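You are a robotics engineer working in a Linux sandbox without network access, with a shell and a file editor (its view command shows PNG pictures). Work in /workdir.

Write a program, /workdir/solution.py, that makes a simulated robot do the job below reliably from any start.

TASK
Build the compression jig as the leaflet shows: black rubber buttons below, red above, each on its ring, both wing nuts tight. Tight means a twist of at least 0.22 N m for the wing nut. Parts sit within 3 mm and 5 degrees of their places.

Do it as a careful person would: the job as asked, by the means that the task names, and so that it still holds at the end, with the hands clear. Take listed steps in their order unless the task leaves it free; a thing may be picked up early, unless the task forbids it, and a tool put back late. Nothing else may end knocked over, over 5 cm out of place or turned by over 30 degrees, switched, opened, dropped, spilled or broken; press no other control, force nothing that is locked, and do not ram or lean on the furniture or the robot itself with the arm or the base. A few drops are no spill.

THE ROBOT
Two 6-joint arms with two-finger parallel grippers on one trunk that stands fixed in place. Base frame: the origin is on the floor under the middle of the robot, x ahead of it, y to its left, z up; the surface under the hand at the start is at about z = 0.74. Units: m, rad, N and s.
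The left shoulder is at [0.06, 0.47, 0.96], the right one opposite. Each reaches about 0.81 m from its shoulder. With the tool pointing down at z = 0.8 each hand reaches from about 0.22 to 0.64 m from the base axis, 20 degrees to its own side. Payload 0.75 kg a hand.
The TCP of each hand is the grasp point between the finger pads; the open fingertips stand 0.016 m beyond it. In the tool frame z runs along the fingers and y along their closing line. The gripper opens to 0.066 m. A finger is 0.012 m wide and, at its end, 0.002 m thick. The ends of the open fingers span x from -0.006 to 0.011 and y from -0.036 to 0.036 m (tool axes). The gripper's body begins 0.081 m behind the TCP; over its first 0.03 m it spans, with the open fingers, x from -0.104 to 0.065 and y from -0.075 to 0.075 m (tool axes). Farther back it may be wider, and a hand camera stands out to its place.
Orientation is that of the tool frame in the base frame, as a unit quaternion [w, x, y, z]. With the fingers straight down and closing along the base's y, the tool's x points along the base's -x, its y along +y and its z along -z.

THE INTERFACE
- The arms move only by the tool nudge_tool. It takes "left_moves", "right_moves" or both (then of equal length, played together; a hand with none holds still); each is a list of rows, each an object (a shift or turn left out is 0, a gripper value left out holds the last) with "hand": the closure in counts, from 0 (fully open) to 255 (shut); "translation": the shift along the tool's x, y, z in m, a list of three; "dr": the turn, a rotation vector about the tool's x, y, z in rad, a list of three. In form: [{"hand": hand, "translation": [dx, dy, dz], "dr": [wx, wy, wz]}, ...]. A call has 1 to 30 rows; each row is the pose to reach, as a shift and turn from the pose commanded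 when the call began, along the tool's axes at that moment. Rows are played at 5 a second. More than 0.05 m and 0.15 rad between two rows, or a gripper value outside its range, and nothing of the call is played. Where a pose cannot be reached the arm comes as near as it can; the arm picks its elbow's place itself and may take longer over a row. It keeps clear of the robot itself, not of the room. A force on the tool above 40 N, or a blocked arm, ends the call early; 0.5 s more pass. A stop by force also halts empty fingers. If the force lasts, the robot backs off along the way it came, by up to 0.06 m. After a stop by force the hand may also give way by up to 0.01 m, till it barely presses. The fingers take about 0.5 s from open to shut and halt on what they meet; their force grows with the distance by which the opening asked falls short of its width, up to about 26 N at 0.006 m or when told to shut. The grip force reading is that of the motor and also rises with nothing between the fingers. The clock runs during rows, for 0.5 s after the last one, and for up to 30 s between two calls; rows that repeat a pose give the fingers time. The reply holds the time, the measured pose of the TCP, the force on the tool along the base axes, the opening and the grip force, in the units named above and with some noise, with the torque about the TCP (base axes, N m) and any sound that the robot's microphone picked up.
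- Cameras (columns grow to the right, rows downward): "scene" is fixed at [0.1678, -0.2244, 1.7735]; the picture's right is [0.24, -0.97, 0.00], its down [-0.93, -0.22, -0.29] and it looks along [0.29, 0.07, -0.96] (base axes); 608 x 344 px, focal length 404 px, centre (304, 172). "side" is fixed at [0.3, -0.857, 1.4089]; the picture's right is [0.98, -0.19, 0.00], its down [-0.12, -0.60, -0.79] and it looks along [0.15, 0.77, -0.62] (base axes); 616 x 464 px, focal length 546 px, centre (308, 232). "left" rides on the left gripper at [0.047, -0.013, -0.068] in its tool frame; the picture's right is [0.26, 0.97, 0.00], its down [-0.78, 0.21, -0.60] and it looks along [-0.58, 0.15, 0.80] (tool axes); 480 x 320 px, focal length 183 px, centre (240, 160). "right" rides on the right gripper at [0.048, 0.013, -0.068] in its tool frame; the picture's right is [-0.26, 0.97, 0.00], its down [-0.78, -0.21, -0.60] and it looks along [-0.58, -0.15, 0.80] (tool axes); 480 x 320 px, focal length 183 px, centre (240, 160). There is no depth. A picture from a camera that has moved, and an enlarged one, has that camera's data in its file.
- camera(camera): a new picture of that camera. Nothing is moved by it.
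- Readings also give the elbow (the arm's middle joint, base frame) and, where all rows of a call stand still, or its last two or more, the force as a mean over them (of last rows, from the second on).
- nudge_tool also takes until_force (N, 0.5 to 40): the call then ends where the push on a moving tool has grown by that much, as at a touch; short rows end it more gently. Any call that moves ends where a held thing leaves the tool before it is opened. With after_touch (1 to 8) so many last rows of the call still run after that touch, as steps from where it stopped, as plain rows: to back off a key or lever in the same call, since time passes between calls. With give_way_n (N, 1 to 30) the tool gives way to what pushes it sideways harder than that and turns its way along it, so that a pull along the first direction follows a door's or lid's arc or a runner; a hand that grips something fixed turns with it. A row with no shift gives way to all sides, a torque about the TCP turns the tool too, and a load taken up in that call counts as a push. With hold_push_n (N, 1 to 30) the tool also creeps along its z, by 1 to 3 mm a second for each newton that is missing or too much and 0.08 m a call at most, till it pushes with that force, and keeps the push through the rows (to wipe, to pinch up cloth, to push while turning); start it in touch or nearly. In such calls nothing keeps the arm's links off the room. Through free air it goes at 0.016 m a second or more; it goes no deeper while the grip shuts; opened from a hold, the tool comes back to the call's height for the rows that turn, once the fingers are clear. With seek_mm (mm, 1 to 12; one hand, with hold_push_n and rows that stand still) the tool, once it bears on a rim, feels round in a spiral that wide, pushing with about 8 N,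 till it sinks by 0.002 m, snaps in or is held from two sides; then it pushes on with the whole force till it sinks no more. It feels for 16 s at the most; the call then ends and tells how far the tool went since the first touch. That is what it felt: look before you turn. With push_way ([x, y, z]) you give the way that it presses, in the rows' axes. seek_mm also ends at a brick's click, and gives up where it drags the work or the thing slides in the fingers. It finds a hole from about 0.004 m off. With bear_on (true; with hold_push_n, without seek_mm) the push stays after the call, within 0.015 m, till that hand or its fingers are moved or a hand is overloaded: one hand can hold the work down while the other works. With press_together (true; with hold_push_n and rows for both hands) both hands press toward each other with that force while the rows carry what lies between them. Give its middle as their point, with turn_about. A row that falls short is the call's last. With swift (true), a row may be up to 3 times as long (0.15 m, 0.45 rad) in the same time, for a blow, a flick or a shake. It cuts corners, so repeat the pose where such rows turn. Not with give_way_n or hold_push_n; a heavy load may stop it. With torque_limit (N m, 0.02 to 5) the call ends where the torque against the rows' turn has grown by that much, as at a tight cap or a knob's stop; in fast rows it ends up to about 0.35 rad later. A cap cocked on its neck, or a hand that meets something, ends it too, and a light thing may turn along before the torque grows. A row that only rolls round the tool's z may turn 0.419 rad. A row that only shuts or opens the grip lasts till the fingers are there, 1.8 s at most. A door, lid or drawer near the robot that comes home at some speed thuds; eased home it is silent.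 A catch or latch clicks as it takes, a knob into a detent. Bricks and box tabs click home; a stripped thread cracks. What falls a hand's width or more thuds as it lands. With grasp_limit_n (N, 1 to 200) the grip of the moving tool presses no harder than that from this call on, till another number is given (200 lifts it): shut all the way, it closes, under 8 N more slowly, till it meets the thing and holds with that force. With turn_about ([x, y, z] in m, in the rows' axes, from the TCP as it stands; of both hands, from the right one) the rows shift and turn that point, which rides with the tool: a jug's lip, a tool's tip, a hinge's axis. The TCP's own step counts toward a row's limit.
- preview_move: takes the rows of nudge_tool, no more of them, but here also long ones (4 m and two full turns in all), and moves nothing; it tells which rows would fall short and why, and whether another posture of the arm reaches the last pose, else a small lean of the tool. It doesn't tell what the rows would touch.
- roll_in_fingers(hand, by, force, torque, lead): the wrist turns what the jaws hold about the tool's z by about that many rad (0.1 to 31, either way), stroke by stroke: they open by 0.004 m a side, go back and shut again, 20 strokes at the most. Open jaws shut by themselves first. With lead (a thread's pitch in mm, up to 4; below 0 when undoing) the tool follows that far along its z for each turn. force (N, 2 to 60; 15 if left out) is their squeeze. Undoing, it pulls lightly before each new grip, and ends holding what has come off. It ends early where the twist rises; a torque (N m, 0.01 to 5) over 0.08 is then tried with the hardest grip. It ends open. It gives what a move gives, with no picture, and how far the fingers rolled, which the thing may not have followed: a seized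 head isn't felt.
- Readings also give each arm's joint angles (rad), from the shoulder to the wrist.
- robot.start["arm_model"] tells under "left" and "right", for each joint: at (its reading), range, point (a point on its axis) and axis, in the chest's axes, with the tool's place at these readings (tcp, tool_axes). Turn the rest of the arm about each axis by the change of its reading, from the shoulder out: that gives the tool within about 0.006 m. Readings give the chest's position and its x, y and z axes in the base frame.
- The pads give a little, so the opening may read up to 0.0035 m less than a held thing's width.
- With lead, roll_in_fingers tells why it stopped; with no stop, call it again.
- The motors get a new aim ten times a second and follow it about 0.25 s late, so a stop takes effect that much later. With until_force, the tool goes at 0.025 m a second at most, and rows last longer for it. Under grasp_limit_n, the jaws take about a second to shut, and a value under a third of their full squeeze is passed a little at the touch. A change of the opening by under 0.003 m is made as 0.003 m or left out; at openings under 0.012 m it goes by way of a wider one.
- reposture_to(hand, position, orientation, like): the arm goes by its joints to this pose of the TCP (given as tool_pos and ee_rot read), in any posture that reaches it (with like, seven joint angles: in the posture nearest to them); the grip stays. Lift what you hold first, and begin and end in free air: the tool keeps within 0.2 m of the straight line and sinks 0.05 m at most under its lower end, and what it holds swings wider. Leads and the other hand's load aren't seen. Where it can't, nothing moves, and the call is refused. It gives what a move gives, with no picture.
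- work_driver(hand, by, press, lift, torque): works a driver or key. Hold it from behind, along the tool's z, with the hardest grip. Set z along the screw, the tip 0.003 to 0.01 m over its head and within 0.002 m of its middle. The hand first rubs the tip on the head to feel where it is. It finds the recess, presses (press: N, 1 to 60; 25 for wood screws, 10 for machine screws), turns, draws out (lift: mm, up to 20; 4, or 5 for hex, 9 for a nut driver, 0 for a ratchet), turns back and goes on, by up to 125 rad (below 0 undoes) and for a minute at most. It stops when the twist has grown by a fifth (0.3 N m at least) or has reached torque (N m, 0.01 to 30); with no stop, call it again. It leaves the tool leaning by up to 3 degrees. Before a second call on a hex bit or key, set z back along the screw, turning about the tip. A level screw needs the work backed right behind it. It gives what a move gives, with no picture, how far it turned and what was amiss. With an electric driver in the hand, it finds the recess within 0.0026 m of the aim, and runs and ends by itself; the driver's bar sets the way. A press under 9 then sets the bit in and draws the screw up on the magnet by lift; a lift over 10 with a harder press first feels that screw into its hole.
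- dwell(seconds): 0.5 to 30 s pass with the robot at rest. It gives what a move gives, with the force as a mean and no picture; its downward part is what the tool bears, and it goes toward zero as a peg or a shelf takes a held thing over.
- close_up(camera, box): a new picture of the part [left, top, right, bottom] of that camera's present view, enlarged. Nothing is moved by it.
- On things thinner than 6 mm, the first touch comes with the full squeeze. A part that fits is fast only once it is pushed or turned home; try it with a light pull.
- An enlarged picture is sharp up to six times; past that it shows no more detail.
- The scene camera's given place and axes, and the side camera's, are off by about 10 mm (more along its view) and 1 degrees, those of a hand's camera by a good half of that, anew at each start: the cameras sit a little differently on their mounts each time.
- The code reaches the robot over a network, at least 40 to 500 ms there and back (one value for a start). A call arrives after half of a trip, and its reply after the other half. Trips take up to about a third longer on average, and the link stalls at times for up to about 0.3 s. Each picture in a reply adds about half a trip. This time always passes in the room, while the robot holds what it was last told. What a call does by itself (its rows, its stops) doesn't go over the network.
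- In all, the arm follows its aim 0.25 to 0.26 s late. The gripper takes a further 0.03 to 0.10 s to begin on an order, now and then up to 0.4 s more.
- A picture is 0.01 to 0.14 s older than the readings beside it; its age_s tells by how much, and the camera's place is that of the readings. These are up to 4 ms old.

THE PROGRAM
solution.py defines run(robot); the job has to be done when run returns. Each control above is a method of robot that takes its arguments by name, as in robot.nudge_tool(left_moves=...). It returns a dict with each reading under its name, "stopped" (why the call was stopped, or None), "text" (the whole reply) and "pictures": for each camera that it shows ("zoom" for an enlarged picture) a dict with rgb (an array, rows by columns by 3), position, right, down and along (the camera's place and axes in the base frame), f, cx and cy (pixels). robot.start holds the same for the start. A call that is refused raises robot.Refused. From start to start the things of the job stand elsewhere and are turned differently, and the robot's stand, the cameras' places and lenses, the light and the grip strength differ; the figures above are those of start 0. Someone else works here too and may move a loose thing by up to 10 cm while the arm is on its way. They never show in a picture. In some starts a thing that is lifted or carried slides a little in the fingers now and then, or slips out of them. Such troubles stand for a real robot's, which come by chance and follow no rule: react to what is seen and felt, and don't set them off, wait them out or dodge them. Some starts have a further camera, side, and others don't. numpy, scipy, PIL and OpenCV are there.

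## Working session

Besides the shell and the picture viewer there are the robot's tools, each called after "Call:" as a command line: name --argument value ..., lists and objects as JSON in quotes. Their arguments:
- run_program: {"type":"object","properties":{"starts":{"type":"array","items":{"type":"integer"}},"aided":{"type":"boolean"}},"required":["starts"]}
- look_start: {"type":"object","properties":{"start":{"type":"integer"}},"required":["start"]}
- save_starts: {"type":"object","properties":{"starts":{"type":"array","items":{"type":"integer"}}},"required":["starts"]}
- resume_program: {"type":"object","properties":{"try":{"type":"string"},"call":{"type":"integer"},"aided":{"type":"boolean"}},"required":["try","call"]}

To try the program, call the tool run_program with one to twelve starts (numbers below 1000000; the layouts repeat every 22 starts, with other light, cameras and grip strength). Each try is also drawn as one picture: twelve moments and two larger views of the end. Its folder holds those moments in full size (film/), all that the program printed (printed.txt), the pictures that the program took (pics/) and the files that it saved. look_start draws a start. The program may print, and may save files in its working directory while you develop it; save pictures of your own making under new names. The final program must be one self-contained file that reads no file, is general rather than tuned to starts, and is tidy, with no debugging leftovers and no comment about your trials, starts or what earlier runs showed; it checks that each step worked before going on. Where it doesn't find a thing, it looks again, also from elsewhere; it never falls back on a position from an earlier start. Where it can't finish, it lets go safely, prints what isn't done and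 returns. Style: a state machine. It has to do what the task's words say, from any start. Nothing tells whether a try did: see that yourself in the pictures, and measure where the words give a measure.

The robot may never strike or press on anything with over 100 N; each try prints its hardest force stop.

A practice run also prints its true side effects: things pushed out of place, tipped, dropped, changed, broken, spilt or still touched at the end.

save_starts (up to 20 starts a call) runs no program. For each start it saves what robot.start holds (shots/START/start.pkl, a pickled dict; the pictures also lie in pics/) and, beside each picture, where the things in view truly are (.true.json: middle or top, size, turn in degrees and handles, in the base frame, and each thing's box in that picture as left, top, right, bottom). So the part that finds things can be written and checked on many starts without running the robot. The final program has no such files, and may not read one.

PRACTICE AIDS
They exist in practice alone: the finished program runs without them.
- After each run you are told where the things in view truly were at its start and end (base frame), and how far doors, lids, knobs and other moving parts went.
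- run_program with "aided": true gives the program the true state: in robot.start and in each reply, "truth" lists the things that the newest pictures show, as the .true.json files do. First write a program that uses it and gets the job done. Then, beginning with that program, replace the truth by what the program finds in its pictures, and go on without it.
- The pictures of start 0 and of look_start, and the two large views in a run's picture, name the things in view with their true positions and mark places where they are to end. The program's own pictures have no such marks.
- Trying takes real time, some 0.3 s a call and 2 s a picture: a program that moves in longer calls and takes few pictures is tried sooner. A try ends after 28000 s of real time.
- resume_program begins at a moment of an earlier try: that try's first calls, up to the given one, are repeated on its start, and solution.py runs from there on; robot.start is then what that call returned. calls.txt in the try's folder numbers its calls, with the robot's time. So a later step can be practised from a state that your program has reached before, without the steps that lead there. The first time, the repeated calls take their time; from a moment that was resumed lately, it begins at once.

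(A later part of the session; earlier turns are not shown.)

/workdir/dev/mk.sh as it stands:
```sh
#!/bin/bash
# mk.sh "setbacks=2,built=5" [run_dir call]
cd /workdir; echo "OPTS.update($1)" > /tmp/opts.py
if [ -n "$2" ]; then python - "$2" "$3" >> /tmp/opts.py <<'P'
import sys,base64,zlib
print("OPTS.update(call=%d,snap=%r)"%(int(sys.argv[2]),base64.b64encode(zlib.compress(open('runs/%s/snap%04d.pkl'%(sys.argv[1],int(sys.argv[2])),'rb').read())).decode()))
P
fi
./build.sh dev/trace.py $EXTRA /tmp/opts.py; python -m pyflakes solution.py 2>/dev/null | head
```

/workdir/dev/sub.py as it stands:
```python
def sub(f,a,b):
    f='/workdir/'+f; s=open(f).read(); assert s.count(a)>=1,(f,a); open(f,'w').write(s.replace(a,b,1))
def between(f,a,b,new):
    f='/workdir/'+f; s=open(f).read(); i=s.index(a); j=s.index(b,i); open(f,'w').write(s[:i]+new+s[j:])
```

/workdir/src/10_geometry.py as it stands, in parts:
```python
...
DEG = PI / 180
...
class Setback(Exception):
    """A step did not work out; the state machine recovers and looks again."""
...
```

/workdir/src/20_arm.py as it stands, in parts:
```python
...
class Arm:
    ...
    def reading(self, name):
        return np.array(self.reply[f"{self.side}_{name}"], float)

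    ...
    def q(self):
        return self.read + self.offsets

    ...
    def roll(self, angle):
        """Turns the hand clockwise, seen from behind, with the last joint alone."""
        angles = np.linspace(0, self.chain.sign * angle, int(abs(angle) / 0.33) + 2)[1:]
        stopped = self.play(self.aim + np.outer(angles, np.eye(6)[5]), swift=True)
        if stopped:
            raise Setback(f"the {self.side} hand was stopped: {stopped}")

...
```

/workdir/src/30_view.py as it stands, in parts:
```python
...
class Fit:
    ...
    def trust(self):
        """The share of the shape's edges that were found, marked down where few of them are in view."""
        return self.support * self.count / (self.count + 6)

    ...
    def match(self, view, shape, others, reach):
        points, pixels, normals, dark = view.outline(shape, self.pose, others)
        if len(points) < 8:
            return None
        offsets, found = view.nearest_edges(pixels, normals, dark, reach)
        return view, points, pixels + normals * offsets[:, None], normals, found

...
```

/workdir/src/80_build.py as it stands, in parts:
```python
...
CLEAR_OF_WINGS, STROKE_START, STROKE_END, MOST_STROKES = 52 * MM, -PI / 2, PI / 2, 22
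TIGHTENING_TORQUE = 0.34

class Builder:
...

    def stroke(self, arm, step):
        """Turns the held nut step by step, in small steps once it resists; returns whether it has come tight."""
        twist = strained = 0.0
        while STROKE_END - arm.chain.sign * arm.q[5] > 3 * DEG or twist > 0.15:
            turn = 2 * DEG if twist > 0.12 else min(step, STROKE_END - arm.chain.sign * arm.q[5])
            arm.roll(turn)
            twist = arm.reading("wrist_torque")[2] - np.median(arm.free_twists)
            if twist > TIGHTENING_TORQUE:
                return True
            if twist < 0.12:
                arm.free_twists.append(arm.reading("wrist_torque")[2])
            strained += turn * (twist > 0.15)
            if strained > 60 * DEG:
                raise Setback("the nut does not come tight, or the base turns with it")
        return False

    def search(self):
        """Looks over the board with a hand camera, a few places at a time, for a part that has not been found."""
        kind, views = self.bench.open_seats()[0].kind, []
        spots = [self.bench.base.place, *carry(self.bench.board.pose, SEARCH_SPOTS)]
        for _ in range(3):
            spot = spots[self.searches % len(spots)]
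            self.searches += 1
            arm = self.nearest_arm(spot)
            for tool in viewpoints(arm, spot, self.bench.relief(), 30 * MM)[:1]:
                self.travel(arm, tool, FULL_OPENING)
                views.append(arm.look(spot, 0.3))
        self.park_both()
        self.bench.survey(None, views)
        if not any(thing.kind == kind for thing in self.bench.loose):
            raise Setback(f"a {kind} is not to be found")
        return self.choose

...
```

View /workdir/pics/m.png

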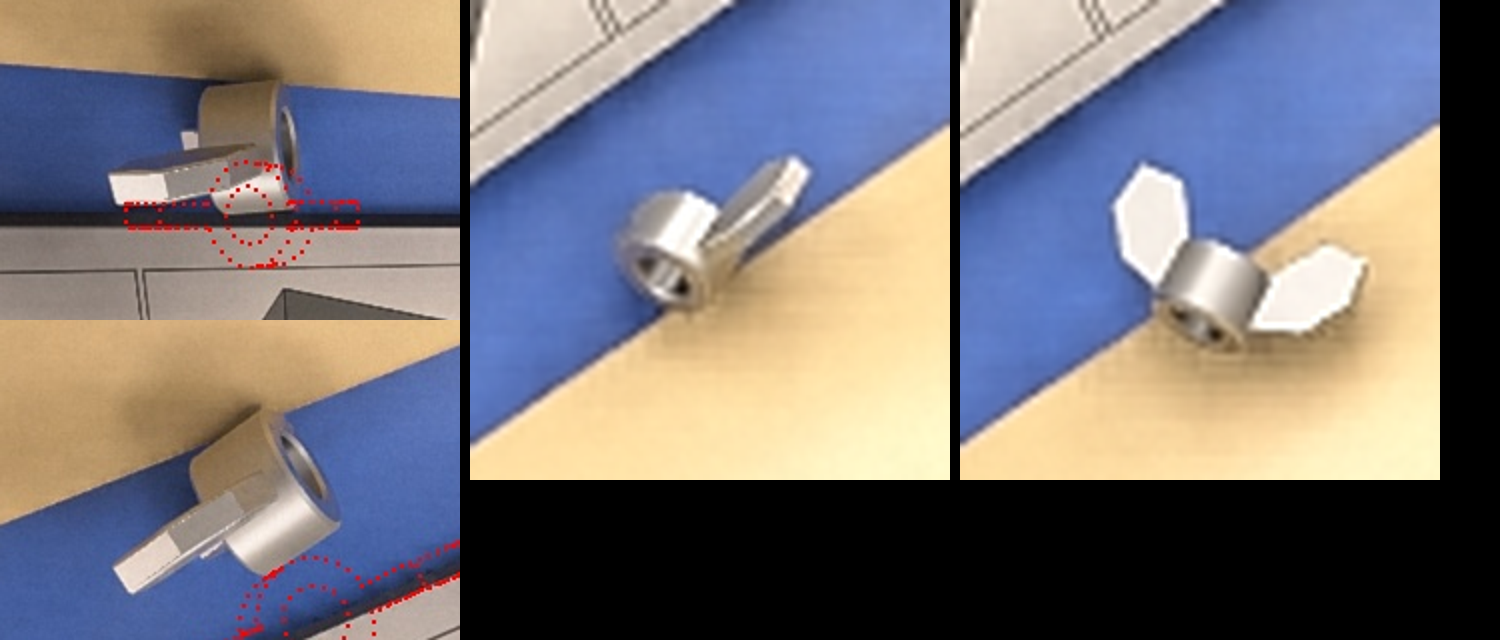

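```bash
cd /workdir && python - <<'E'
import sys; sys.path.insert(0,'dev')
from sub import sub, between
between('src/80_build.py','    def stroke(self, arm, step):','    def search(self):','''    def stroke(self, arm, step):
        """Turns the held nut step by step, in small steps once it resists; returns whether it has come tight."""
        twists, strained = [0.0] * 6, 0.0
        while STROKE_END - arm.chain.sign * arm.q[5] > 3 * DEG or twists[-1] > 0.15:
            turn = 3 * DEG if twists[-1] > 0.12 else min(step, STROKE_END - arm.chain.sign * arm.q[5])
            arm.roll(turn)
            twists.append(arm.reading("wrist_torque")[2] - np.median(arm.free_twists))
            strained += turn * (twists[-1] > 0.15)
            if twists[-1] < 0.12:
                arm.free_twists.append(arm.reading("wrist_torque")[2])
            if np.mean(twists[-3:]) > TIGHTENING_TORQUE or strained > 42 * DEG and np.mean(twists[-6:]) > LEAST_TORQUE:
                return True
            if strained > 60 * DEG:
                raise Setback("the nut does not come tight, or the base turns with it")
        return False

''')
sub('src/80_build.py','TIGHTENING_TORQUE = 0.34','TIGHTENING_TORQUE, LEAST_TORQUE = 0.35, 0.27')
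E
dev/mk.sh "setbacks=10,watch=1"; cat dev/brief.py
```

```text
2351 solution.py
import sys,re,glob
for d in sorted(glob.glob('/workdir/runs/'+sys.argv[1])):
    o=[]
    for l in open(d+'/trace.txt'):
        m=re.match(r'\s*(\d+) #(\d+)\s+(.*)',l)
        if not m: o.append(l.strip()[:150]); continue
        t,c,x=m.groups(); w=x.split()
        if w[0]=='take': o.append('%s%s%s%s'%(w[1][:3],w[2][0].upper(),w[4],'%+d'%int(w[5][4:])))
        elif w[0]=='SET_DOWN': o.append('~')
        elif w[0] in('DRAG','SCREW','SEARCH','FINISH','GIVE_UP','STOPPED'): o.append(w[0]+('#'+c if w[0]=='SCREW' else ''))
        elif w[0]=='!!': o.append('[#%s %s]'%(c,re.sub(r'stopped in row.*hand\): ','',x[11:])[:70]))
        elif w[0]=='SOUND': o.append('[#%s %s]'%(c,x[9:40]))
        elif w[0]=='END': o.append('t%s #%s %s'%(t,c,x))
    print(d.split('/')[-1],' '.join(o))
```

Call:
run_program --starts '[0,1,4,5,6,8,10,11]' --aided true

```text
start 0: the program ran to its end; ended at 1670 s after 1136 calls; force stops 0; side effects: none; picture: runs/025_start0/film.png
truly, at the start (base frame, m): compression jig base middle [0.527, -0.017, 0.79], turned 8.0 degrees; brass spacer middle [0.393, 0.028, 0.757], turned -55.0 degrees; brass spacer middle [0.378, 0.099, 0.757], turned 107.0 degrees; black rubber button middle [0.375, -0.142, 0.758], turned 116.0 degrees; black rubber button middle [0.471, -0.302, 0.758], turned 59.0 degrees; black rubber button middle [0.655, -0.447, 0.754], turned 48.0 degrees; pressure plate middle [0.515, 0.14, 0.766], turned -90.0 degrees; brass spacer middle [0.378, 0.174, 0.757], turned -151.0 degrees; brass spacer middle [0.448, 0.183, 0.757], turned -54.0 degrees; red rubber button middle [0.396, -0.089, 0.758], turned 52.0 degrees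; red rubber button middle [0.548, -0.435, 0.758], turned -60.0 degrees; red rubber button middle [0.498, -0.456, 0.754], turned -180.0 degrees; pressure plate middle [0.6, 0.14, 0.766], turned -90.0 degrees; thick washer middle [0.58, -0.25, 0.762], turned -90.0 degrees; thick washer middle [0.58, -0.31, 0.762], turned -90.0 degrees; wing nut middle [0.633, -0.271, 0.76], turned -115.0 degrees
truly, at the end (base frame, m): compression jig base middle [0.371, -0.046, 0.79], turned -10.0 degrees; brass spacer middle [0.44, -0.057, 0.769], turned -80.0 degrees; brass spacer middle [0.439, -0.058, 0.79], turned 88.0 degrees; black rubber button middle [0.367, -0.056, 0.77], turned 100.0 degrees; black rubber button middle [0.337, -0.043, 0.77], turned 47.0 degrees; black rubber button middle [0.405, -0.05, 0.77], turned 148.0 degrees; pressure plate middle [0.37, -0.046, 0.78], turned -10.0 degrees; brass spacer middle [0.301, -0.034, 0.788], turned 175.0 degrees; brass spacer middle [0.301, -0.033, 0.769], turned -112.0 degrees; red rubber button middle [0.335, -0.04, 0.79], turned 67.0 degrees; red rubber button middle [0.373, -0.047, 0.791], turned -75.0 degrees; red rubber button middle [0.413, -0.039, 0.791], turned -104.0 degrees; pressure plate middle [0.37, -0.046, 0.801], turned -10.0 degrees; thick washer middle [0.439, -0.059, 0.807], turned 175.0 degrees; thick washer middle [0.301, -0.033, 0.806], turned -51.0 degrees; wing nut middle [0.301, -0.034, 0.818], turned 157.0 degrees
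setback in fetch: the spacer is not where it was
setback in fetch: the fingers have missed the nut
setback in screw: the right hand was stopped: stopped in row 9 (right hand): the held thing left the tool; the commanded pose is now the measured one
setback in screw: the hub of the nut is not between the fingers
setback in screw: the nut does not come tight, or the base turns with it
setback in screw: the nut does not come tight, or the base turns with it
setback in screw: the nut does not come tight, or the base turns with it
the jig is built and both wing nuts are tight

start 1: the program ran to its end; ended at 1736 s after 1098 calls; force stops 0; side effects: none; picture: runs/025_start1/film.png
truly, at the start (base frame, m): compression jig base middle [0.515, -0.09, 0.79], turned -90.0 degrees; brass spacer middle [0.601, 0.024, 0.757], turned 104.0 degrees; brass spacer middle [0.429, 0.096, 0.757], turned -104.0 degrees; black rubber button middle [0.445, -0.137, 0.758], turned 55.0 degrees; black rubber button middle [0.365, -0.215, 0.758], turned -131.0 degrees; black rubber button middle [0.428, -0.447, 0.754], turned -48.0 degrees; pressure plate middle [0.515, 0.14, 0.766], turned -90.0 degrees; brass spacer middle [0.412, 0.159, 0.757], turned -52.0 degrees; brass spacer middle [0.398, 0.225, 0.757], turned 171.0 degrees; red rubber button middle [0.477, -0.234, 0.758], turned 25.0 degrees; red rubber button middle [0.345, -0.353, 0.758], turned 97.0 degrees; red rubber button middle [0.625, -0.383, 0.758], turned -93.0 degrees; pressure plate middle [0.6, 0.14, 0.766], turned -90.0 degrees; thick washer middle [0.58, -0.25, 0.762], turned -90.0 degrees; thick washer middle [0.58, -0.31, 0.762], turned -90.0 degrees; wing nut middle [0.624,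 -0.23, 0.76], turned -80.0 degrees
truly, at the end (base frame, m): compression jig base middle [0.365, -0.052, 0.79], turned -109.0 degrees; brass spacer middle [0.388, 0.014, 0.79], turned 48.0 degrees; brass spacer middle [0.342, -0.118, 0.769], turned -169.0 degrees; black rubber button middle [0.366, -0.053, 0.77], turned 16.0 degrees; black rubber button middle [0.355, -0.086, 0.77], turned -77.0 degrees; black rubber button middle [0.378, -0.014, 0.77], turned -55.0 degrees; pressure plate middle [0.365, -0.053, 0.78], turned -110.0 degrees; brass spacer middle [0.342, -0.118, 0.788], turned 125.0 degrees; brass spacer middle [0.388, 0.014, 0.769], turned 99.0 degrees; red rubber button middle [0.369, -0.02, 0.791], turned -16.0 degrees; red rubber button middle [0.366, -0.055, 0.791], turned 49.0 degrees; red rubber button middle [0.355, -0.081, 0.79], turned -152.0 degrees; pressure plate middle [0.365, -0.053, 0.801], turned -110.0 degrees; thick washer middle [0.341, -0.119, 0.805], turned -127.0 degrees; thick washer middle [0.389, 0.013, 0.809], turned 109.0 degrees; wing nut middle [0.389, 0.014, 0.821], turned 67.0 degrees
setback in fetch: the black is not where it was
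setback in fetch: the left arm was stopped: stopped in row 6 (left hand): the held thing left the tool; the commanded pose is now the measured one
setback in screw: the nut does not come tight, or the base turns with it
setback in screw: the hub of the nut is not between the fingers
setback in screw: the nut does not come tight, or the base turns with it
setback in screw: the nut does not come tight, or the base turns with it
the jig is built and both wing nuts are tight

start 4: the program ran to its end; ended at 1145 s after 712 calls; force stops 0; side effects: none; picture: runs/025_start4/film.png
truly, at the start (base frame, m): compression jig base middle [0.558, -0.015, 0.79], turned -174.0 degrees; brass spacer middle [0.364, 0.124, 0.757], turned -93.0 degrees; brass spacer middle [0.397, 0.24, 0.757], turned -95.0 degrees; black rubber button middle [0.429, 0.035, 0.758], turned -85.0 degrees; black rubber button middle [0.475, -0.339, 0.758], turned 12.0 degrees; black rubber button middle [0.634, -0.196, 0.758], turned -130.0 degrees; pressure plate middle [0.515, 0.24, 0.766], turned -90.0 degrees; brass spacer middle [0.45, 0.211, 0.757], turned 71.0 degrees; brass spacer middle [0.451, 0.346, 0.757], turned -24.0 degrees; red rubber button middle [0.392, -0.125, 0.758], turned 24.0 degrees; red rubber button middle [0.359, -0.066, 0.758], turned -179.0 degrees; red rubber button middle [0.552, -0.302, 0.758], turned -90.0 degrees; pressure plate middle [0.6, 0.24, 0.766], turned -90.0 degrees; thick washer middle [0.58, -0.15, 0.762], turned -90.0 degrees; thick washer middle [0.58, -0.21, 0.762], turned -90.0 degrees; wing nut middle [0.534, -0.172, 0.76], turned -44.0 degrees
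truly, at the end (base frame, m): compression jig base middle [0.376, -0.051, 0.79], turned 178.0 degrees; brass spacer middle [0.306, -0.048, 0.789], turned -80.0 degrees; brass spacer middle [0.445, -0.053, 0.789], turned -112.0 degrees; black rubber button middle [0.339, -0.049, 0.77], turned -70.0 degrees; black rubber button middle [0.376, -0.05, 0.77], turned 27.0 degrees; black rubber button middle [0.411, -0.052, 0.77], turned -129.0 degrees; pressure plate middle [0.375, -0.051, 0.78], turned 178.0 degrees; brass spacer middle [0.445, -0.054, 0.769], turned 68.0 degrees; brass spacer middle [0.306, -0.048, 0.769], turned -97.0 degrees; red rubber button middle [0.376, -0.051, 0.791], turned 24.0 degrees; red rubber button middle [0.341, -0.05, 0.791], turned -179.0 degrees; red rubber button middle [0.412, -0.052, 0.791], turned -90.0 degrees; pressure plate middle [0.377, -0.051, 0.801], turned -2.0 degrees; thick washer middle [0.445, -0.053, 0.807], turned -83.0 degrees; thick washer middle [0.306, -0.048, 0.807], turned -57.0 degrees; wing nut middle [0.366, 0.136, 0.762], turned 113.0 degrees
setback in fetch: the nut is not where it was
setback in fetch: the nut is not where it was
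setback in fetch: the nut is not where it was
setback in fetch: the nut is not where it was
setback in fetch: the nut is not where it was
setback in fetch: the nut is not where it was
setback in fetch: the nut is not where it was
setback in fetch: the nut is not where it was
setback in fetch: the nut is not where it was
setback in fetch: the nut is not where it was
setback in fetch: the nut is not where it was

start 5: the program ran to its end; ended at 3966 s after 2101 calls; force stops 0; side effects: none; picture: runs/025_start5/film.png
truly, at the start (base frame, m): compression jig base middle [0.453, -0.033, 0.79], turned 1.0 degrees; brass spacer middle [0.343, 0.097, 0.757], turned -71.0 degrees; brass spacer middle [0.432, 0.251, 0.757], turned -111.0 degrees; black rubber button middle [0.479, -0.179, 0.758], turned -113.0 degrees; black rubber button middle [0.624, -0.068, 0.758], turned -144.0 degrees; black rubber button middle [0.356, -0.243, 0.758], turned -164.0 degrees; pressure plate middle [0.515, 0.14, 0.766], turned -90.0 degrees; brass spacer middle [0.436, 0.108, 0.757], turned -23.0 degrees; brass spacer middle [0.391, 0.243, 0.757], turned 17.0 degrees; red rubber button middle [0.382, -0.17, 0.758], turned -105.0 degrees; red rubber button middle [0.548, -0.449, 0.753], turned -72.0 degrees; red rubber button middle [0.368, -0.376, 0.758], turned 100.0 degrees; pressure plate middle [0.6, 0.14, 0.766], turned -90.0 degrees; thick washer middle [0.58, -0.25, 0.762], turned -90.0 degrees; thick washer middle [0.58, -0.31, 0.762], turned -90.0 degrees; wing nut middle [0.515, -0.114, 0.76], turned 82.0 degrees
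truly, at the end (base frame, m): compression jig base middle [0.371, -0.067, 0.79], turned -21.0 degrees; brass spacer middle [0.436, -0.091, 0.769], turned -89.0 degrees; brass spacer middle [0.306, -0.042, 0.769], turned -160.0 degrees; black rubber button middle [0.337, -0.054, 0.77], turned -146.0 degrees; black rubber button middle [0.406, -0.079, 0.77], turned -42.0 degrees; black rubber button middle [0.371, -0.066, 0.77], turned -151.0 degrees; pressure plate middle [0.372, -0.067, 0.78], turned 159.0 degrees; brass spacer middle [0.306, -0.042, 0.789], turned -41.0 degrees; brass spacer middle [0.437, -0.091, 0.789], turned -53.0 degrees; red rubber button middle [0.371, -0.067, 0.791], turned -121.0 degrees; red rubber button middle [0.405, -0.08, 0.791], turned 12.0 degrees; red rubber button middle [0.337, -0.054, 0.79], turned 113.0 degrees; pressure plate middle [0.371, -0.068, 0.804], turned -21.0 degrees; thick washer middle [0.436, -0.092, 0.816], turned -14.0 degrees; thick washer middle [0.305, -0.043, 0.805], turned -6.0 degrees; wing nut middle [0.306, -0.042, 0.817], turned 60.0 degrees
setback in fetch: the black is not where it was
setback in fetch: the right arm was stopped: stopped in row 4 (right hand): the held thing left the tool; the commanded pose is now the measured one
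setback in fetch: the fingers have missed the nut
setback in set_down: the nut is not where it was
setback in fetch: the nut is not where it was
setback in screw: the base is not where it was
setback in screw: the nut does not come tight
setback in screw: the nut does not come tight
setback in screw: the nut does not come tight
setback in screw: the nut does not come tight
setback in screw: the nut does not come tight

start 6: the program ran to its end; ended at 1820 s after 1029 calls; force stops 0; side effects: none; picture: runs/025_start6/film.png
truly, at the start (base frame, m): compression jig base middle [0.515, -0.09, 0.79], turned -90.0 degrees; brass spacer middle [0.354, -0.071, 0.757], turned 162.0 degrees; brass spacer middle [0.363, 0.111, 0.757], turned -30.0 degrees; black rubber button middle [0.442, -0.179, 0.758], turned 140.0 degrees; black rubber button middle [0.552, -0.425, 0.758], turned -107.0 degrees; black rubber button middle [0.501, -0.429, 0.758], turned -26.0 degrees; pressure plate middle [0.515, 0.14, 0.766], turned -90.0 degrees; brass spacer middle [0.364, 0.211, 0.757], turned 5.0 degrees; brass spacer middle [0.562, 0.252, 0.757], turned 94.0 degrees; red rubber button middle [0.511, -0.219, 0.758], turned 75.0 degrees; red rubber button middle [0.439, -0.425, 0.758], turned -106.0 degrees; red rubber button middle [0.646, -0.447, 0.754], turned -146.0 degrees; pressure plate middle [0.6, 0.14, 0.766], turned -90.0 degrees; thick washer middle [0.58, -0.25, 0.762], turned -90.0 degrees; thick washer middle [0.58, -0.31, 0.762], turned -90.0 degrees; wing nut middle [0.342, -0.245, 0.76], turned 67.0 degrees
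truly, at the end (base frame, m): compression jig base middle [0.414, -0.044, 0.79], turned -64.0 degrees; brass spacer middle [0.445, -0.107, 0.769], turned 167.0 degrees; brass spacer middle [0.444, -0.106, 0.788], turned -34.0 degrees; black rubber button middle [0.398, -0.011, 0.77], turned -138.0 degrees; black rubber button middle [0.412, -0.041, 0.77], turned -115.0 degrees; black rubber button middle [0.427, -0.076, 0.77], turned -49.0 degrees; pressure plate middle [0.413, -0.043, 0.78], turned -64.0 degrees; brass spacer middle [0.383, 0.019, 0.769], turned -17.0 degrees; brass spacer middle [0.383, 0.018, 0.79], turned 79.0 degrees; red rubber button middle [0.429, -0.075, 0.79], turned 52.0 degrees; red rubber button middle [0.405, -0.059, 0.79], turned -105.0 degrees; red rubber button middle [0.401, -0.03, 0.791], turned 62.0 degrees; pressure plate middle [0.414, -0.044, 0.801], turned -64.0 degrees; thick washer middle [0.383, 0.019, 0.808], turned -133.0 degrees; thick washer middle [0.444, -0.107, 0.806], turned -75.0 degrees; wing nut middle [0.445, -0.107, 0.818], turned 11.0 degrees
setback in fetch: the black is not where it was
setback in screw: the nut does not come tight, or the base turns with it
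setback in screw: the nut does not come tight, or the base turns with it
the jig is built and both wing nuts are tight

start 8: the program ran to its end; ended at 3296 s after 2074 calls; force stops 0; side effects: jig nut0 is still touched; picture: runs/025_start8/film.png
truly, at the start (base frame, m): compression jig base middle [0.36, -0.242, 0.79], turned 100.0 degrees; brass spacer middle [0.357, 0.076, 0.757], turned 52.0 degrees; brass spacer middle [0.388, 0.243, 0.757], turned -10.0 degrees; black rubber button middle [0.446, -0.221, 0.758], turned -139.0 degrees; black rubber button middle [0.662, -0.159, 0.754], turned 13.0 degrees; black rubber button middle [0.445, -0.448, 0.754], turned 172.0 degrees; pressure plate middle [0.515, 0.14, 0.766], turned -90.0 degrees; brass spacer middle [0.444, 0.239, 0.757], turned 42.0 degrees; brass spacer middle [0.353, 0.151, 0.757], turned 8.0 degrees; red rubber button middle [0.394, -0.085, 0.758], turned -34.0 degrees; red rubber button middle [0.409, -0.376, 0.758], turned 36.0 degrees; red rubber button middle [0.539, -0.087, 0.758], turned 93.0 degrees; pressure plate middle [0.6, 0.14, 0.766], turned -90.0 degrees; thick washer middle [0.58, -0.25, 0.762], turned -90.0 degrees; thick washer middle [0.58, -0.31, 0.762], turned -90.0 degrees; wing nut middle [0.568, -0.147, 0.76], turned 127.0 degrees
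truly, at the end (base frame, m): compression jig base middle [0.392, -0.074, 0.79], turned 83.0 degrees; brass spacer middle [0.384, -0.144, 0.769], turned 58.0 degrees; brass spacer middle [0.399, -0.005, 0.79], turned -28.0 degrees; black rubber button middle [0.388, -0.11, 0.77], turned -87.0 degrees; black rubber button middle [0.396, -0.037, 0.77], turned -106.0 degrees; black rubber button middle [0.39, -0.074, 0.77], turned -51.0 degrees; pressure plate middle [0.392, -0.074, 0.78], turned -97.0 degrees; brass spacer middle [0.399, -0.004, 0.769], turned 20.0 degrees; brass spacer middle [0.384, -0.144, 0.789], turned -119.0 degrees; red rubber button middle [0.391, -0.074, 0.791], turned -28.0 degrees; red rubber button middle [0.388, -0.109, 0.791], turned 118.0 degrees; red rubber button middle [0.393, -0.041, 0.791], turned 100.0 degrees; pressure plate middle [0.392, -0.074, 0.803], turned -97.0 degrees; thick washer middle [0.4, -0.005, 0.813], turned 170.0 degrees; thick washer middle [0.384, -0.144, 0.805], turned -75.0 degrees; wing nut middle [0.4, -0.004, 0.826], turned -178.0 degrees
setback in fetch: the fingers do not get down to the plate
setback in seat: the nut does not go onto the stud
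setback in seat: the nut does not go onto the stud
setback in set_down: the nut is not where it was
setback in fetch: the nut is not where it was
setback in fetch: the nut is not where it was
setback in screw: the nut does not come tight
setback in screw: the nut does not come tight
setback in screw: the nut does not come tight
setback in screw: the nut does not come tight
setback in screw: the nut does not come tight, or the base turns with it

start 10: the program ran to its end; ended at 954 s after 546 calls; force stops 0; side effects: kelvin red lead b was pushed out of place; kelvin red lead a was pushed out of place; picture: runs/025_start10/film.png
truly, at the start (base frame, m): compression jig base middle [0.542, -0.051, 0.79], turned -15.0 degrees; brass spacer middle [0.49, 0.254, 0.757], turned -16.0 degrees; brass spacer middle [0.359, 0.116, 0.757], turned 118.0 degrees; black rubber button middle [0.393, -0.143, 0.758], turned -107.0 degrees; black rubber button middle [0.642, -0.21, 0.758], turned 5.0 degrees; black rubber button middle [0.457, -0.434, 0.758], turned -113.0 degrees; pressure plate middle [0.515, 0.14, 0.766], turned -90.0 degrees; brass spacer middle [0.408, 0.175, 0.757], turned -66.0 degrees; brass spacer middle [0.373, 0.22, 0.757], turned -44.0 degrees; red rubber button middle [0.454, -0.249, 0.758], turned -126.0 degrees; red rubber button middle [0.669, -0.321, 0.755], turned 87.0 degrees; red rubber button middle [0.343, -0.171, 0.758], turned 11.0 degrees; pressure plate middle [0.6, 0.14, 0.766], turned -90.0 degrees; thick washer middle [0.58, -0.25, 0.762], turned -90.0 degrees; thick washer middle [0.58, -0.31, 0.762], turned -90.0 degrees; wing nut middle [0.368, -0.236, 0.76], turned -101.0 degrees
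truly, at the end (base frame, m): compression jig base middle [0.381, -0.049, 0.79], turned -9.0 degrees; brass spacer middle [0.45, -0.06, 0.789], turned -19.0 degrees; brass spacer middle [0.45, -0.06, 0.769], turned 113.0 degrees; black rubber button middle [0.416, -0.056, 0.77], turned -122.0 degrees; black rubber button middle [0.345, -0.043, 0.77], turned -10.0 degrees; black rubber button middle [0.381, -0.049, 0.77], turned -98.0 degrees; pressure plate middle [0.38, -0.048, 0.78], turned -9.0 degrees; brass spacer middle [0.312, -0.038, 0.769], turned -66.0 degrees; brass spacer middle [0.311, -0.038, 0.789], turned -43.0 degrees; red rubber button middle [0.381, -0.051, 0.791], turned -126.0 degrees; red rubber button middle [0.347, -0.043, 0.791], turned 131.0 degrees; red rubber button middle [0.417, -0.055, 0.791], turned 11.0 degrees; pressure plate middle [0.6, 0.14, 0.766], turned -90.0 degrees; thick washer middle [0.58, -0.25, 0.762], turned -90.0 degrees; thick washer middle [0.58, -0.31, 0.762], turned -90.0 degrees; wing nut middle [0.367, -0.238, 0.76], turned -101.0 degrees
setback in fetch: the spacer is not where it was
setback in fetch: the red is not where it was
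setback in fetch: no way is found to pick up the red
setback in set_down: the red is not where it was
setback in fetch: the fingers have missed the red
setback in fetch: no way is found to pick up the red
setback in fetch: no way is found to pick up the red
setback in fetch: the red is not where it was
setback in fetch: no way is found to pick up the red
setback in fetch: no way is found to pick up the red
setback in fetch: no way is found to pick up the red

start 11: the program ran to its end; ended at 1620 s after 996 calls; force stops 0; side effects: none; picture: runs/025_start11/film.png
truly, at the start (base frame, m): compression jig base middle [0.499, -0.081, 0.79], turned 147.0 degrees; brass spacer middle [0.591, 0.043, 0.757], turned -115.0 degrees; brass spacer middle [0.397, 0.188, 0.757], turned 93.0 degrees; black rubber button middle [0.348, -0.119, 0.758], turned 63.0 degrees; black rubber button middle [0.598, -0.212, 0.758], turned 97.0 degrees; black rubber button middle [0.352, -0.358, 0.758], turned 57.0 degrees; pressure plate middle [0.465, 0.19, 0.766], turned -90.0 degrees; brass spacer middle [0.332, 0.158, 0.757], turned -19.0 degrees; brass spacer middle [0.345, 0.203, 0.757], turned 60.0 degrees; red rubber button middle [0.372, -0.056, 0.758], turned -91.0 degrees; red rubber button middle [0.309, 0.004, 0.758], turned -4.0 degrees; red rubber button middle [0.344, -0.216, 0.758], turned 66.0 degrees; pressure plate middle [0.55, 0.19, 0.766], turned -90.0 degrees; thick washer middle [0.53, -0.2, 0.762], turned -90.0 degrees; thick washer middle [0.53, -0.26, 0.762], turned -90.0 degrees; wing nut middle [0.613, -0.341, 0.75], turned -146.0 degrees
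truly, at the end (base frame, m): compression jig base middle [0.4, -0.062, 0.79], turned 150.0 degrees; brass spacer middle [0.46, -0.098, 0.789], turned -115.0 degrees; brass spacer middle [0.34, -0.027, 0.769], turned 77.0 degrees; black rubber button middle [0.431, -0.08, 0.77], turned 32.0 degrees; black rubber button middle [0.369, -0.044, 0.77], turned 51.0 degrees; black rubber button middle [0.4, -0.061, 0.77], turned 71.0 degrees; pressure plate middle [0.4, -0.061, 0.78], turned 150.0 degrees; brass spacer middle [0.46, -0.098, 0.769], turned -24.0 degrees; brass spacer middle [0.339, -0.027, 0.789], turned 66.0 degrees; red rubber button middle [0.431, -0.081, 0.791], turned -124.0 degrees; red rubber button middle [0.399, -0.062, 0.791], turned -22.0 degrees; red rubber button middle [0.369, -0.044, 0.791], turned 55.0 degrees; pressure plate middle [0.4, -0.061, 0.802], turned -30.0 degrees; thick washer middle [0.34, -0.027, 0.811], turned -75.0 degrees; thick washer middle [0.462, -0.097, 0.806], turned -71.0 degrees; wing nut middle [0.461, -0.097, 0.818], turned -19.0 degrees
setback in fetch: the fingers have missed the nut
setback in screw: the base is not where it was
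setback in screw: the nut is not to be seen on its stud
setback in screw: the nut is not to be seen on its stud
setback in screw: the base is not where it was
setback in screw: the nut is not to be seen on its stud
setback in screw: the nut is not to be seen on its stud
setback in screw: the nut is not to be seen on its stud
setback in screw: the base is not where it was
setback in screw: the hub of the nut is not between the fingers
setback in screw: the nut is not to be seen on its stud
```

```bash
cd /workdir && python dev/brief.py '025*' | cut -c1-1500
```

```text
025_start0 redR0+0 ~ DRAG spaL0+0 [#113 the spacer is not where it was] spaL0-15 blaR0+0 blaR0+0 blaR0+20 plaL0-10 spaL0+0 spaL0-15 redR0+0 redR0+0 redR0+35 ~ redR0+0 plaL0-25 wasR0+0 wasR0-5 nutR2-30 ~ nutR0+0 nutR2+30 [#560 the fingers have missed the nut] nutR3+25 ~ nutR0+0 SCREW#615 SCREW#845 [#909 the right hand was stopped: the held thing left the tool; the commande] SCREW#920 [#954 the hub of the nut is not between the fingers] SCREW#964 [#989 the nut does not come tight, or the base turns with it] SCREW#999 [#1029 the nut does not come tight, or the base turns with it] SCREW#1039 [#1083 the nut does not come tight, or the base turns with it] SCREW#1093 FINISH t1670 #1136 END cpu 85
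025_start1 blaR0+0 ~ DRAG DRAG DRAG DRAG DRAG spaR0-30 spaL0+0 [#174 the black is not where it was] blaR0+0 blaR0+0 blaR0+20 plaL0-15 spaL0-35 [#307 the left arm was stopped: the held thing left the tool; the commanded ] spaL0-35 spaL0-35 redR0+0 redR0+0 redR0+0 redR0+0 plaL0-30 wasR0+0 wasR0+0 nutR3+30 ~ nutR0+0 nutR2+25 ~ nutR0+0 SCREW#658 SCREW#903 [#995 the nut does not come tight, or the base turns with it] SCREW#1005 [#1015 the hub of the nut is not between the fingers] SCREW#1025 [#1038 the nut does not come tight, or the base turns with it] SCREW#1048 [#1061 the nut does not come tight, or the base turns with it] SCREW#1071 FINISH t1736 #1098 END cpu 77
025_start10 DRAG DRAG spaR0-25 [#102 the spacer is not where it was] spaL0+0 blaR0+0 blaR0+0 blaR0-15 plaL0+15 spaL0-25 spaL0+0 redR0+0 redR0+0 redR0-30 [#413 the red is not where it was] [#425 no way is found to pick up the red] redL0+35 ~ [#453 the red is not where it was] redL0-20 [#474 the fingers have missed the red] [#486 no way is found to pick up the red] [#498 no way is found to pick up the red] [#510 the red is not where it was] [#522 no way is found to pick up the red] [#534 no way is found to pick up the red] [#546 no way is found to pick up the red] STOPPED t954 #546 END cpu 79
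025_start11 redR0+0 ~ redR0+0 ~ DRAG DRAG DRAG DRAG DRAG spaR0-30 spaL0+0 blaR0+0 blaR0+0 blaR0-5 plaL0+15 spaL0-35 spaL0+0 redR0+0 redR0+0 redR0+0 redR0+0 plaL0-15 wasR0+0 wasR0+0 nutR2+15 ~ nutR0+0 nutL2+15 [#625 the fingers have missed the nut] nutR3+0 ~ nutR3+25 ~ nutR0+0 SCREW#697 SCREW#872 [#874 the base is not where it was] SCREW#884 [#887 the nut is not to be seen on its stud] SCREW#897 [#900 the nut is not to be seen on its stud] SCREW#910 [#912 the base is not where it was] SCREW#922 [#925 the nut is not to be seen on its stud] SCREW#935 [#938 the nut is not to be seen on its stud] SCREW#948 [#951 the nut is not to be seen on its stud] SCREW#961 [#963 the base is not where it was] SCREW#973 [#983 the hub of the nut is not between the fingers] SCREW#993 [#996 the nut is not to be seen on its stud] STOPPED t1620 #996 END cpu 93
025_start4 redR0+0 ~ DRAG DRAG spaL0+0 spaL0-20 blaL0-5 blaR0+0 blaR0-20 plaL0+15 spaL0-5 spaL0-20 redR0+0 redR0+0 redR0+0 redR0+0 plaL0+15 wasR0-5 wasR0-10 nutR3+30 ~ [#540 the nut is not where it was] nutL2+35 ~ [#571 the nut is not where it was] [#583 the nut is not where it was] [#595 the nut is not where it was] nutL0+0 [#640 the nut is not where it was] [#652 the nut is not where it was] [#664 the nut is not where it was] [#676 the nut is not where it was] [#688 the nut is not where it was] [#700 the nut is not where it was] [#712 the nut is not where it was] STOPPED t1145 #712 END cpu 91
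025_start5 DRAG DRAG spaL0+0 spaR0-15 blaR0+0 [#157 the black is not where it was] blaR0+0 blaR0-35 blaR0+0 plaL0+10 spaL0+0 spaL0-20 redR0+0 redR0+0 redR0+15 redR0+0 plaL0+25 wasR0+0 [#505 the right arm was stopped: the held thing left the tool; the commanded] wasR0+0 wasR0+0 nutR2+15 [#590 the fingers have missed the nut] nutR3+20 ~ nutR0+0 nutR3+5 ~ [#666 the nut is not where it was] [#678 the nut is not where it was] nutR3+20 ~ nutR0+0 SCREW#740 SCREW#976 [#978 the base is not where it was] SCREW#988 [#1202 the nut does not come tight] SCREW#1212 [#1435 the nut does not come tight] SCREW#1445 [#1659 the nut does not come tight] SCREW#1669 [#1882 the nut does not come tight] SCREW#1892 [#2101 the nut does not come tight] STOPPED t3966 #2101 END cpu 114
025_start6 DRAG blaR0+0 ~ DRAG spaR0+0 spaL0+0 blaR0+0 blaR0+0 [#191 the black is not where it was] blaR0+0 plaL0-15 spaR0-25 spaL0+0 redR0+0 redR0+0 redR0-20 redL0-5 plaL0-30 wasR0+0 wasR0-5 nutR3+30 ~ nutR0+0 nutR3-15 ~ nutR3+25 ~ nutR0+0 SCREW#631 SCREW#804 [#965 the nut does not come tight, or the base turns with it] SCREW#975 [#986 the nut does not come tight, or the base turns with it] SCREW#996 FINISH t1820 #1029 END cpu 64
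025_start8 redR0+0 ~ DRAG redR0+0 ~ DRAG spaR0-15 spaL0+0 blaR0+0 blaR0+25 blaR0+30 ~ blaR0+0 plaL0+15 spaL0-35 spaL0+0 redR0+0 redR0+0 redR0-10 plaL0+25 [#428 the fingers do not get down to the plate] plaL0-25 wasR0+0 wasR0+0 nutR2+35 ~ nutR0+0 nutR3-10 ~ nutR3+30 ~ nutL0+0 [#642 the nut does not go onto the stud] [#679 the nut does not go onto the stud] ~ [#698 the nut is not where it was] [#710 the nut is not where it was] [#722 the nut is not where it was] nutL0+0 SCREW#759 SCREW#974 [#1189 the nut does not come tight] SCREW#1199 [#1413 the nut does not come tight] SCREW#1423 [#1640 the nut does not come tight] SCREW#1650 [#1870 the nut does not come tight] SCREW#1880 [#2074 the nut does not come tight, or the base turns with it] STOPPED t3296 #2074 END cpu 109
```

```bash
cd /workdir && cat > dev/scr.py <<'E'
import sys,re
run,a,b=sys.argv[1],int(sys.argv[2]),int(sys.argv[3]); o=[]
for l in open('/workdir/runs/%s/trace.txt'%run):
    m=re.match(r'\s*(\d+) #(\d+)\s+(.*)',l)
    if not m or not a<=int(m[2])<=b: continue
    x=m[3]; w=x.split()
    if w[0]=='roll':
        y=re.search(r'base yaw (\S+)',x); o.append('%s:%s%s'%(w[1],w[3].lstrip('0'),'(%s)'%y[1] if y else ''))
    elif w[0]=='nut':
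        f=re.search(r'trust(\S+) foot (\S+).*yaw(-?\d+)',x); o.append('\n#%s %s'%(m[2],'t%s f%s y%s'%f.groups() if f else x[:40]))
    elif w[0]=='shut': o.append(w[1])
    elif w[0] in('SCREW','!!','FINISH','TIGHTEN'): o.append('\n'+x[:60])
print(' '.join(o))
E
python dev/scr.py 025_start0 615 1136 | cut -c1-420; python dev/scr.py 025_start6 730 1029 | cut -c1-420
```

```text
SCREW 
#618 t0.85 f51.8 y61 
#620 t0.85 f54.3 y61 w15.1 94:.18 
#630 t0.83 f53.5 y-11 w15.1 180:.11 23:.14 
#641 t0.84 f53.1 y169 w15.1 180:.17 23:.19 
#650 t0.87 f52.5 y-11 w15.1 180:.2 23:.15 
#660 t0.85 f51.7 y169 w15.1 180:.15 24:.19 
#671 t0.86 f51.1 y-12 w15.1 180:.2 23:.21 
#682 t0.87 f50.6 y168 w15.1 180:.14 22:.19 
#691 t0.88 f49.9 y-10 w15.1 180:.17 24:.19 
#700 t0.89 f49.8 y169 w15.1 180:.19 23:.2 
#711 t0.87 f49.0 y-12 w15.1 18:.16 18:.1 18:.16 18:.13 18:.15 18:.18 18:.18 18:.12 18:.1 18:.19 18:.14 4:.19 
#730 t0.87 f48.3 y168 w15.1 18:.11 18:.12 18:.19 18:.19 18:.18 18:.1 18:.11 18:.17 18:.22 18:.16 18:.11 4:.12 
#751 t0.87 f47.5 y-12 w15.1 18:.1 18:.18 18:.17 18:.14 18:.19 18:.14 18:.2 18:.18 18:.17 18:.1 18:.16 4:.15 
#771 t0.86 f47.3 y168 w15.1 18:.15 18:.15 18:.19 18:.17 18:.15 18:.22 18:.23 18:.19 18:.13 18:.17 18:.19 4:.18 
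#791 t0.86 f46.5 y-11 w15.1 18:.14 18:.22 18:.19 18:.18 18:.15 18:.19 18:.21 18:.2 18:.16 18:.17 18:.18 5:.13 
#812 t0.89 f46.0 y169 w15.1 18:.16 18:.15 18:.14 18:.18 18:.15 18:.18 18:.17 18:.21 18:.23 18:.17 18:.22 6:.2 
#831 t0.88 f45.2 y-8 w15.1 18:.06 18:.13 18:.45(-1.6) 3:.55(-3.6) 3:.66(-5.9) 
SCREW 
#848 t0.87 f53.3 y30 
#850 t0.88 f53.9 y29 w15.1 180:.17 70:.2 
#860 t0.85 f52.4 y164 w15.1 180:.17 24:.19 
#871 t0.87 f52.1 y-18 w15.1 180:.19 22:.19 
#882 t0.87 f51.4 y163 w15.1 180:.15 23:.17 
#892 t0.87 f50.8 y-17 w15.1 180:.12 24:.16 
#902 t0.85 f50.0 y163 w15.1 
!! SETBACK the right hand was stopped: stopped in row 9 (rig 
SCREW 
#923 t0.88 f48.2 y-155 
#925 t0.88 f48.4 y-156 w15.1 18:.1 18:.19 18:.19 18:.18 18:.22 18:.14 18:.15 18:.2 18:.19 18:.18 18:.18 18:.18 18:.17 11:.16 
#948 t0.83 f48.4 y-16 w7.5 
!! SETBACK the hub of the nut is not between the fingers 
SCREW 
#967 t0.87 f49.8 y-20 
#969 t0.86 f50.6 y-20 w15.1 180:.16 18:.25(-0.4) 
#981 t0.82 f49.7 y165 w15.1 180:.41(-1.7) 
!! SETBACK the nut does not come tight, or the base turns wi 
SCREW 
#1002 t0.90 f48.2 y-158 
#1004 t0.87 f49.3 y-158 w15.1 18:.11 18:.4(-0.4) 3:.28(-0.4) 18:.39(-0.7) 3:.43(-0.6) 3:.37(-0.3) 3:.23 18:.31(0.2) 3:.26(-0.4) 18:.41(-0.5) 3:.33(-0.8) 
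!! SETBACK the nut does not come tight, or the base turns wi 
SCREW 
#1042 t0.89 f47.7 y-55 
#1044 t0.87 f47.8 y-55 w15.1 18:.18 18:.27(0.7) 18:.45(-0.0) 3:.33(-0.6) 3:.37(-0.7) 3:.31(-0.8) 3:.35(-0.6) 3:.33(-0.7) 3:.35(-0.6) 3:.32(-0.7) 3:.32(-0.7) 3:.38(-0.7) 3:.27(-1.1) 18:.42(-1.7) 3:.43(-1.7) 3:.43(-2.0) 3:.37(-2.6) 
!! SETBACK the nut does not come tight, or the base turns wi 
SCREW 
#1096 t0.57 f40.1 y46 
#1098 t0.84 f46.0 y53 w15.1 18:.22 18:.44(0.5) 3:.31(-0.1) 3:.31(-0.2) 3:.36(-0.4) 3:.38(-0.3) 3:.33(-0.6) 3:.35(-0.7) 3:.33(-0.7) 3:.37(-0.8) 3:.33(-1.0) 3:.48(-1.0) 3:.44(-1.0) 3:.43(-1.8) 3:.64(-1.6) 
FINISH
18:.1 18:.13 18:.18 18:.09 18:.14 18:.13 18:.08 18:.15 18:.18 18:.09 18:.12 5:.17 
#745 t0.82 f48.2 y-149 w15.2 18:.13 18:.1 18:.1 18:.13 18:.09 18:.15 18:.16 18:.1 18:.14 18:.11 18:.16 5:.16 
#764 t0.79 f47.5 y30 w15.2 18:.14 18:.21 18:.18 18:.08 18:.2 18:.18 18:.16 18:.19 18:.15 18:.14 18:.13 
#784 t0.81 f47.0 y-144 w15.2 18:.07 18:.15 18:.15 18:.21 18:.17 18:.22 18:.2 18:.15 18:.19 18:.17 18:.83(-4.0) 3:.96(-5.5) 
SCREW 
#808 t0.88 f53.5 y-68 
#810 t0.85 f54.2 y-68 w15.4 180:.14 14:.17 
#820 t0.89 f53.8 y122 w15.4 180:.13 23:.11 
#829 t0.87 f52.4 y-59 w15.4 180:.12 23:.14 
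#839 t0.87 f52.1 y122 w15.4 180:.15 24:.11 
#848 t0.87 f51.9 y-58 w15.4 180:.14 24:.14 
#857 t0.91 f51.0 y122 w15.4 180:.14 24:.13 
#867 t0.91 f50.8 y-57 w15.4 180:.15 25:.23 
#876 t0.61 f50.1 y123 w15.2 180:.2 25:.21 
#885 t0.86 f48.8 y-54 w15.4 18:.11 18:.17 18:.14 18:.16 18:.21 18:.17 18:.2 18:.2 18:.17 18:.23 18:.22 10:.19 
#905 t0.88 f48.4 y126 w15.4 18:.06 18:.27(1.5) 3:.18 18:.27(-0.4) 3:.25(-0.6) 18:.2 18:.23 18:.25(0.4) 18:.27(0.6) 18:.26(-0.1) 18:.23 18:.27(0.3) 18:.28(0.5) 5:.3(0.3) 
#937 t0.87 f47.6 y-46 w15.4 18:.09 18:.24 18:.23 18:.35(0.3) 3:.25(-0.1) 18:.35(0.1) 3:.28(0.2) 18:.41(0.1) 3:.31(0.0) 3:.31(0.1) 3:.34(0.1) 3:.37(0.2) 3:.33(0.1) 
!! SETBACK the nut does not come tight, or the base turns wi 
SCREW 
#978 t0.88 f49.0 y36 
#980 t0.88 f49.7 y36 w15.4 117:.46(0.5) 
!! SETBACK the nut does not come tight, or the base turns wi 
SCREW 
#999 t0.90 f48.5 y139 
#1001 t0.84 f46.8 y139 w15.4 18:.09 18:.36(-0.5) 3:.45(-0.3) 3:.45(-0.6) 3:.35(-0.2) 3:.44(-0.1) 3:.51(-0.1) 3:.41(-0.1) 3:.56(0.1) 3:.6(-0.2) 3:.6(-0.1) 
FINISH
```

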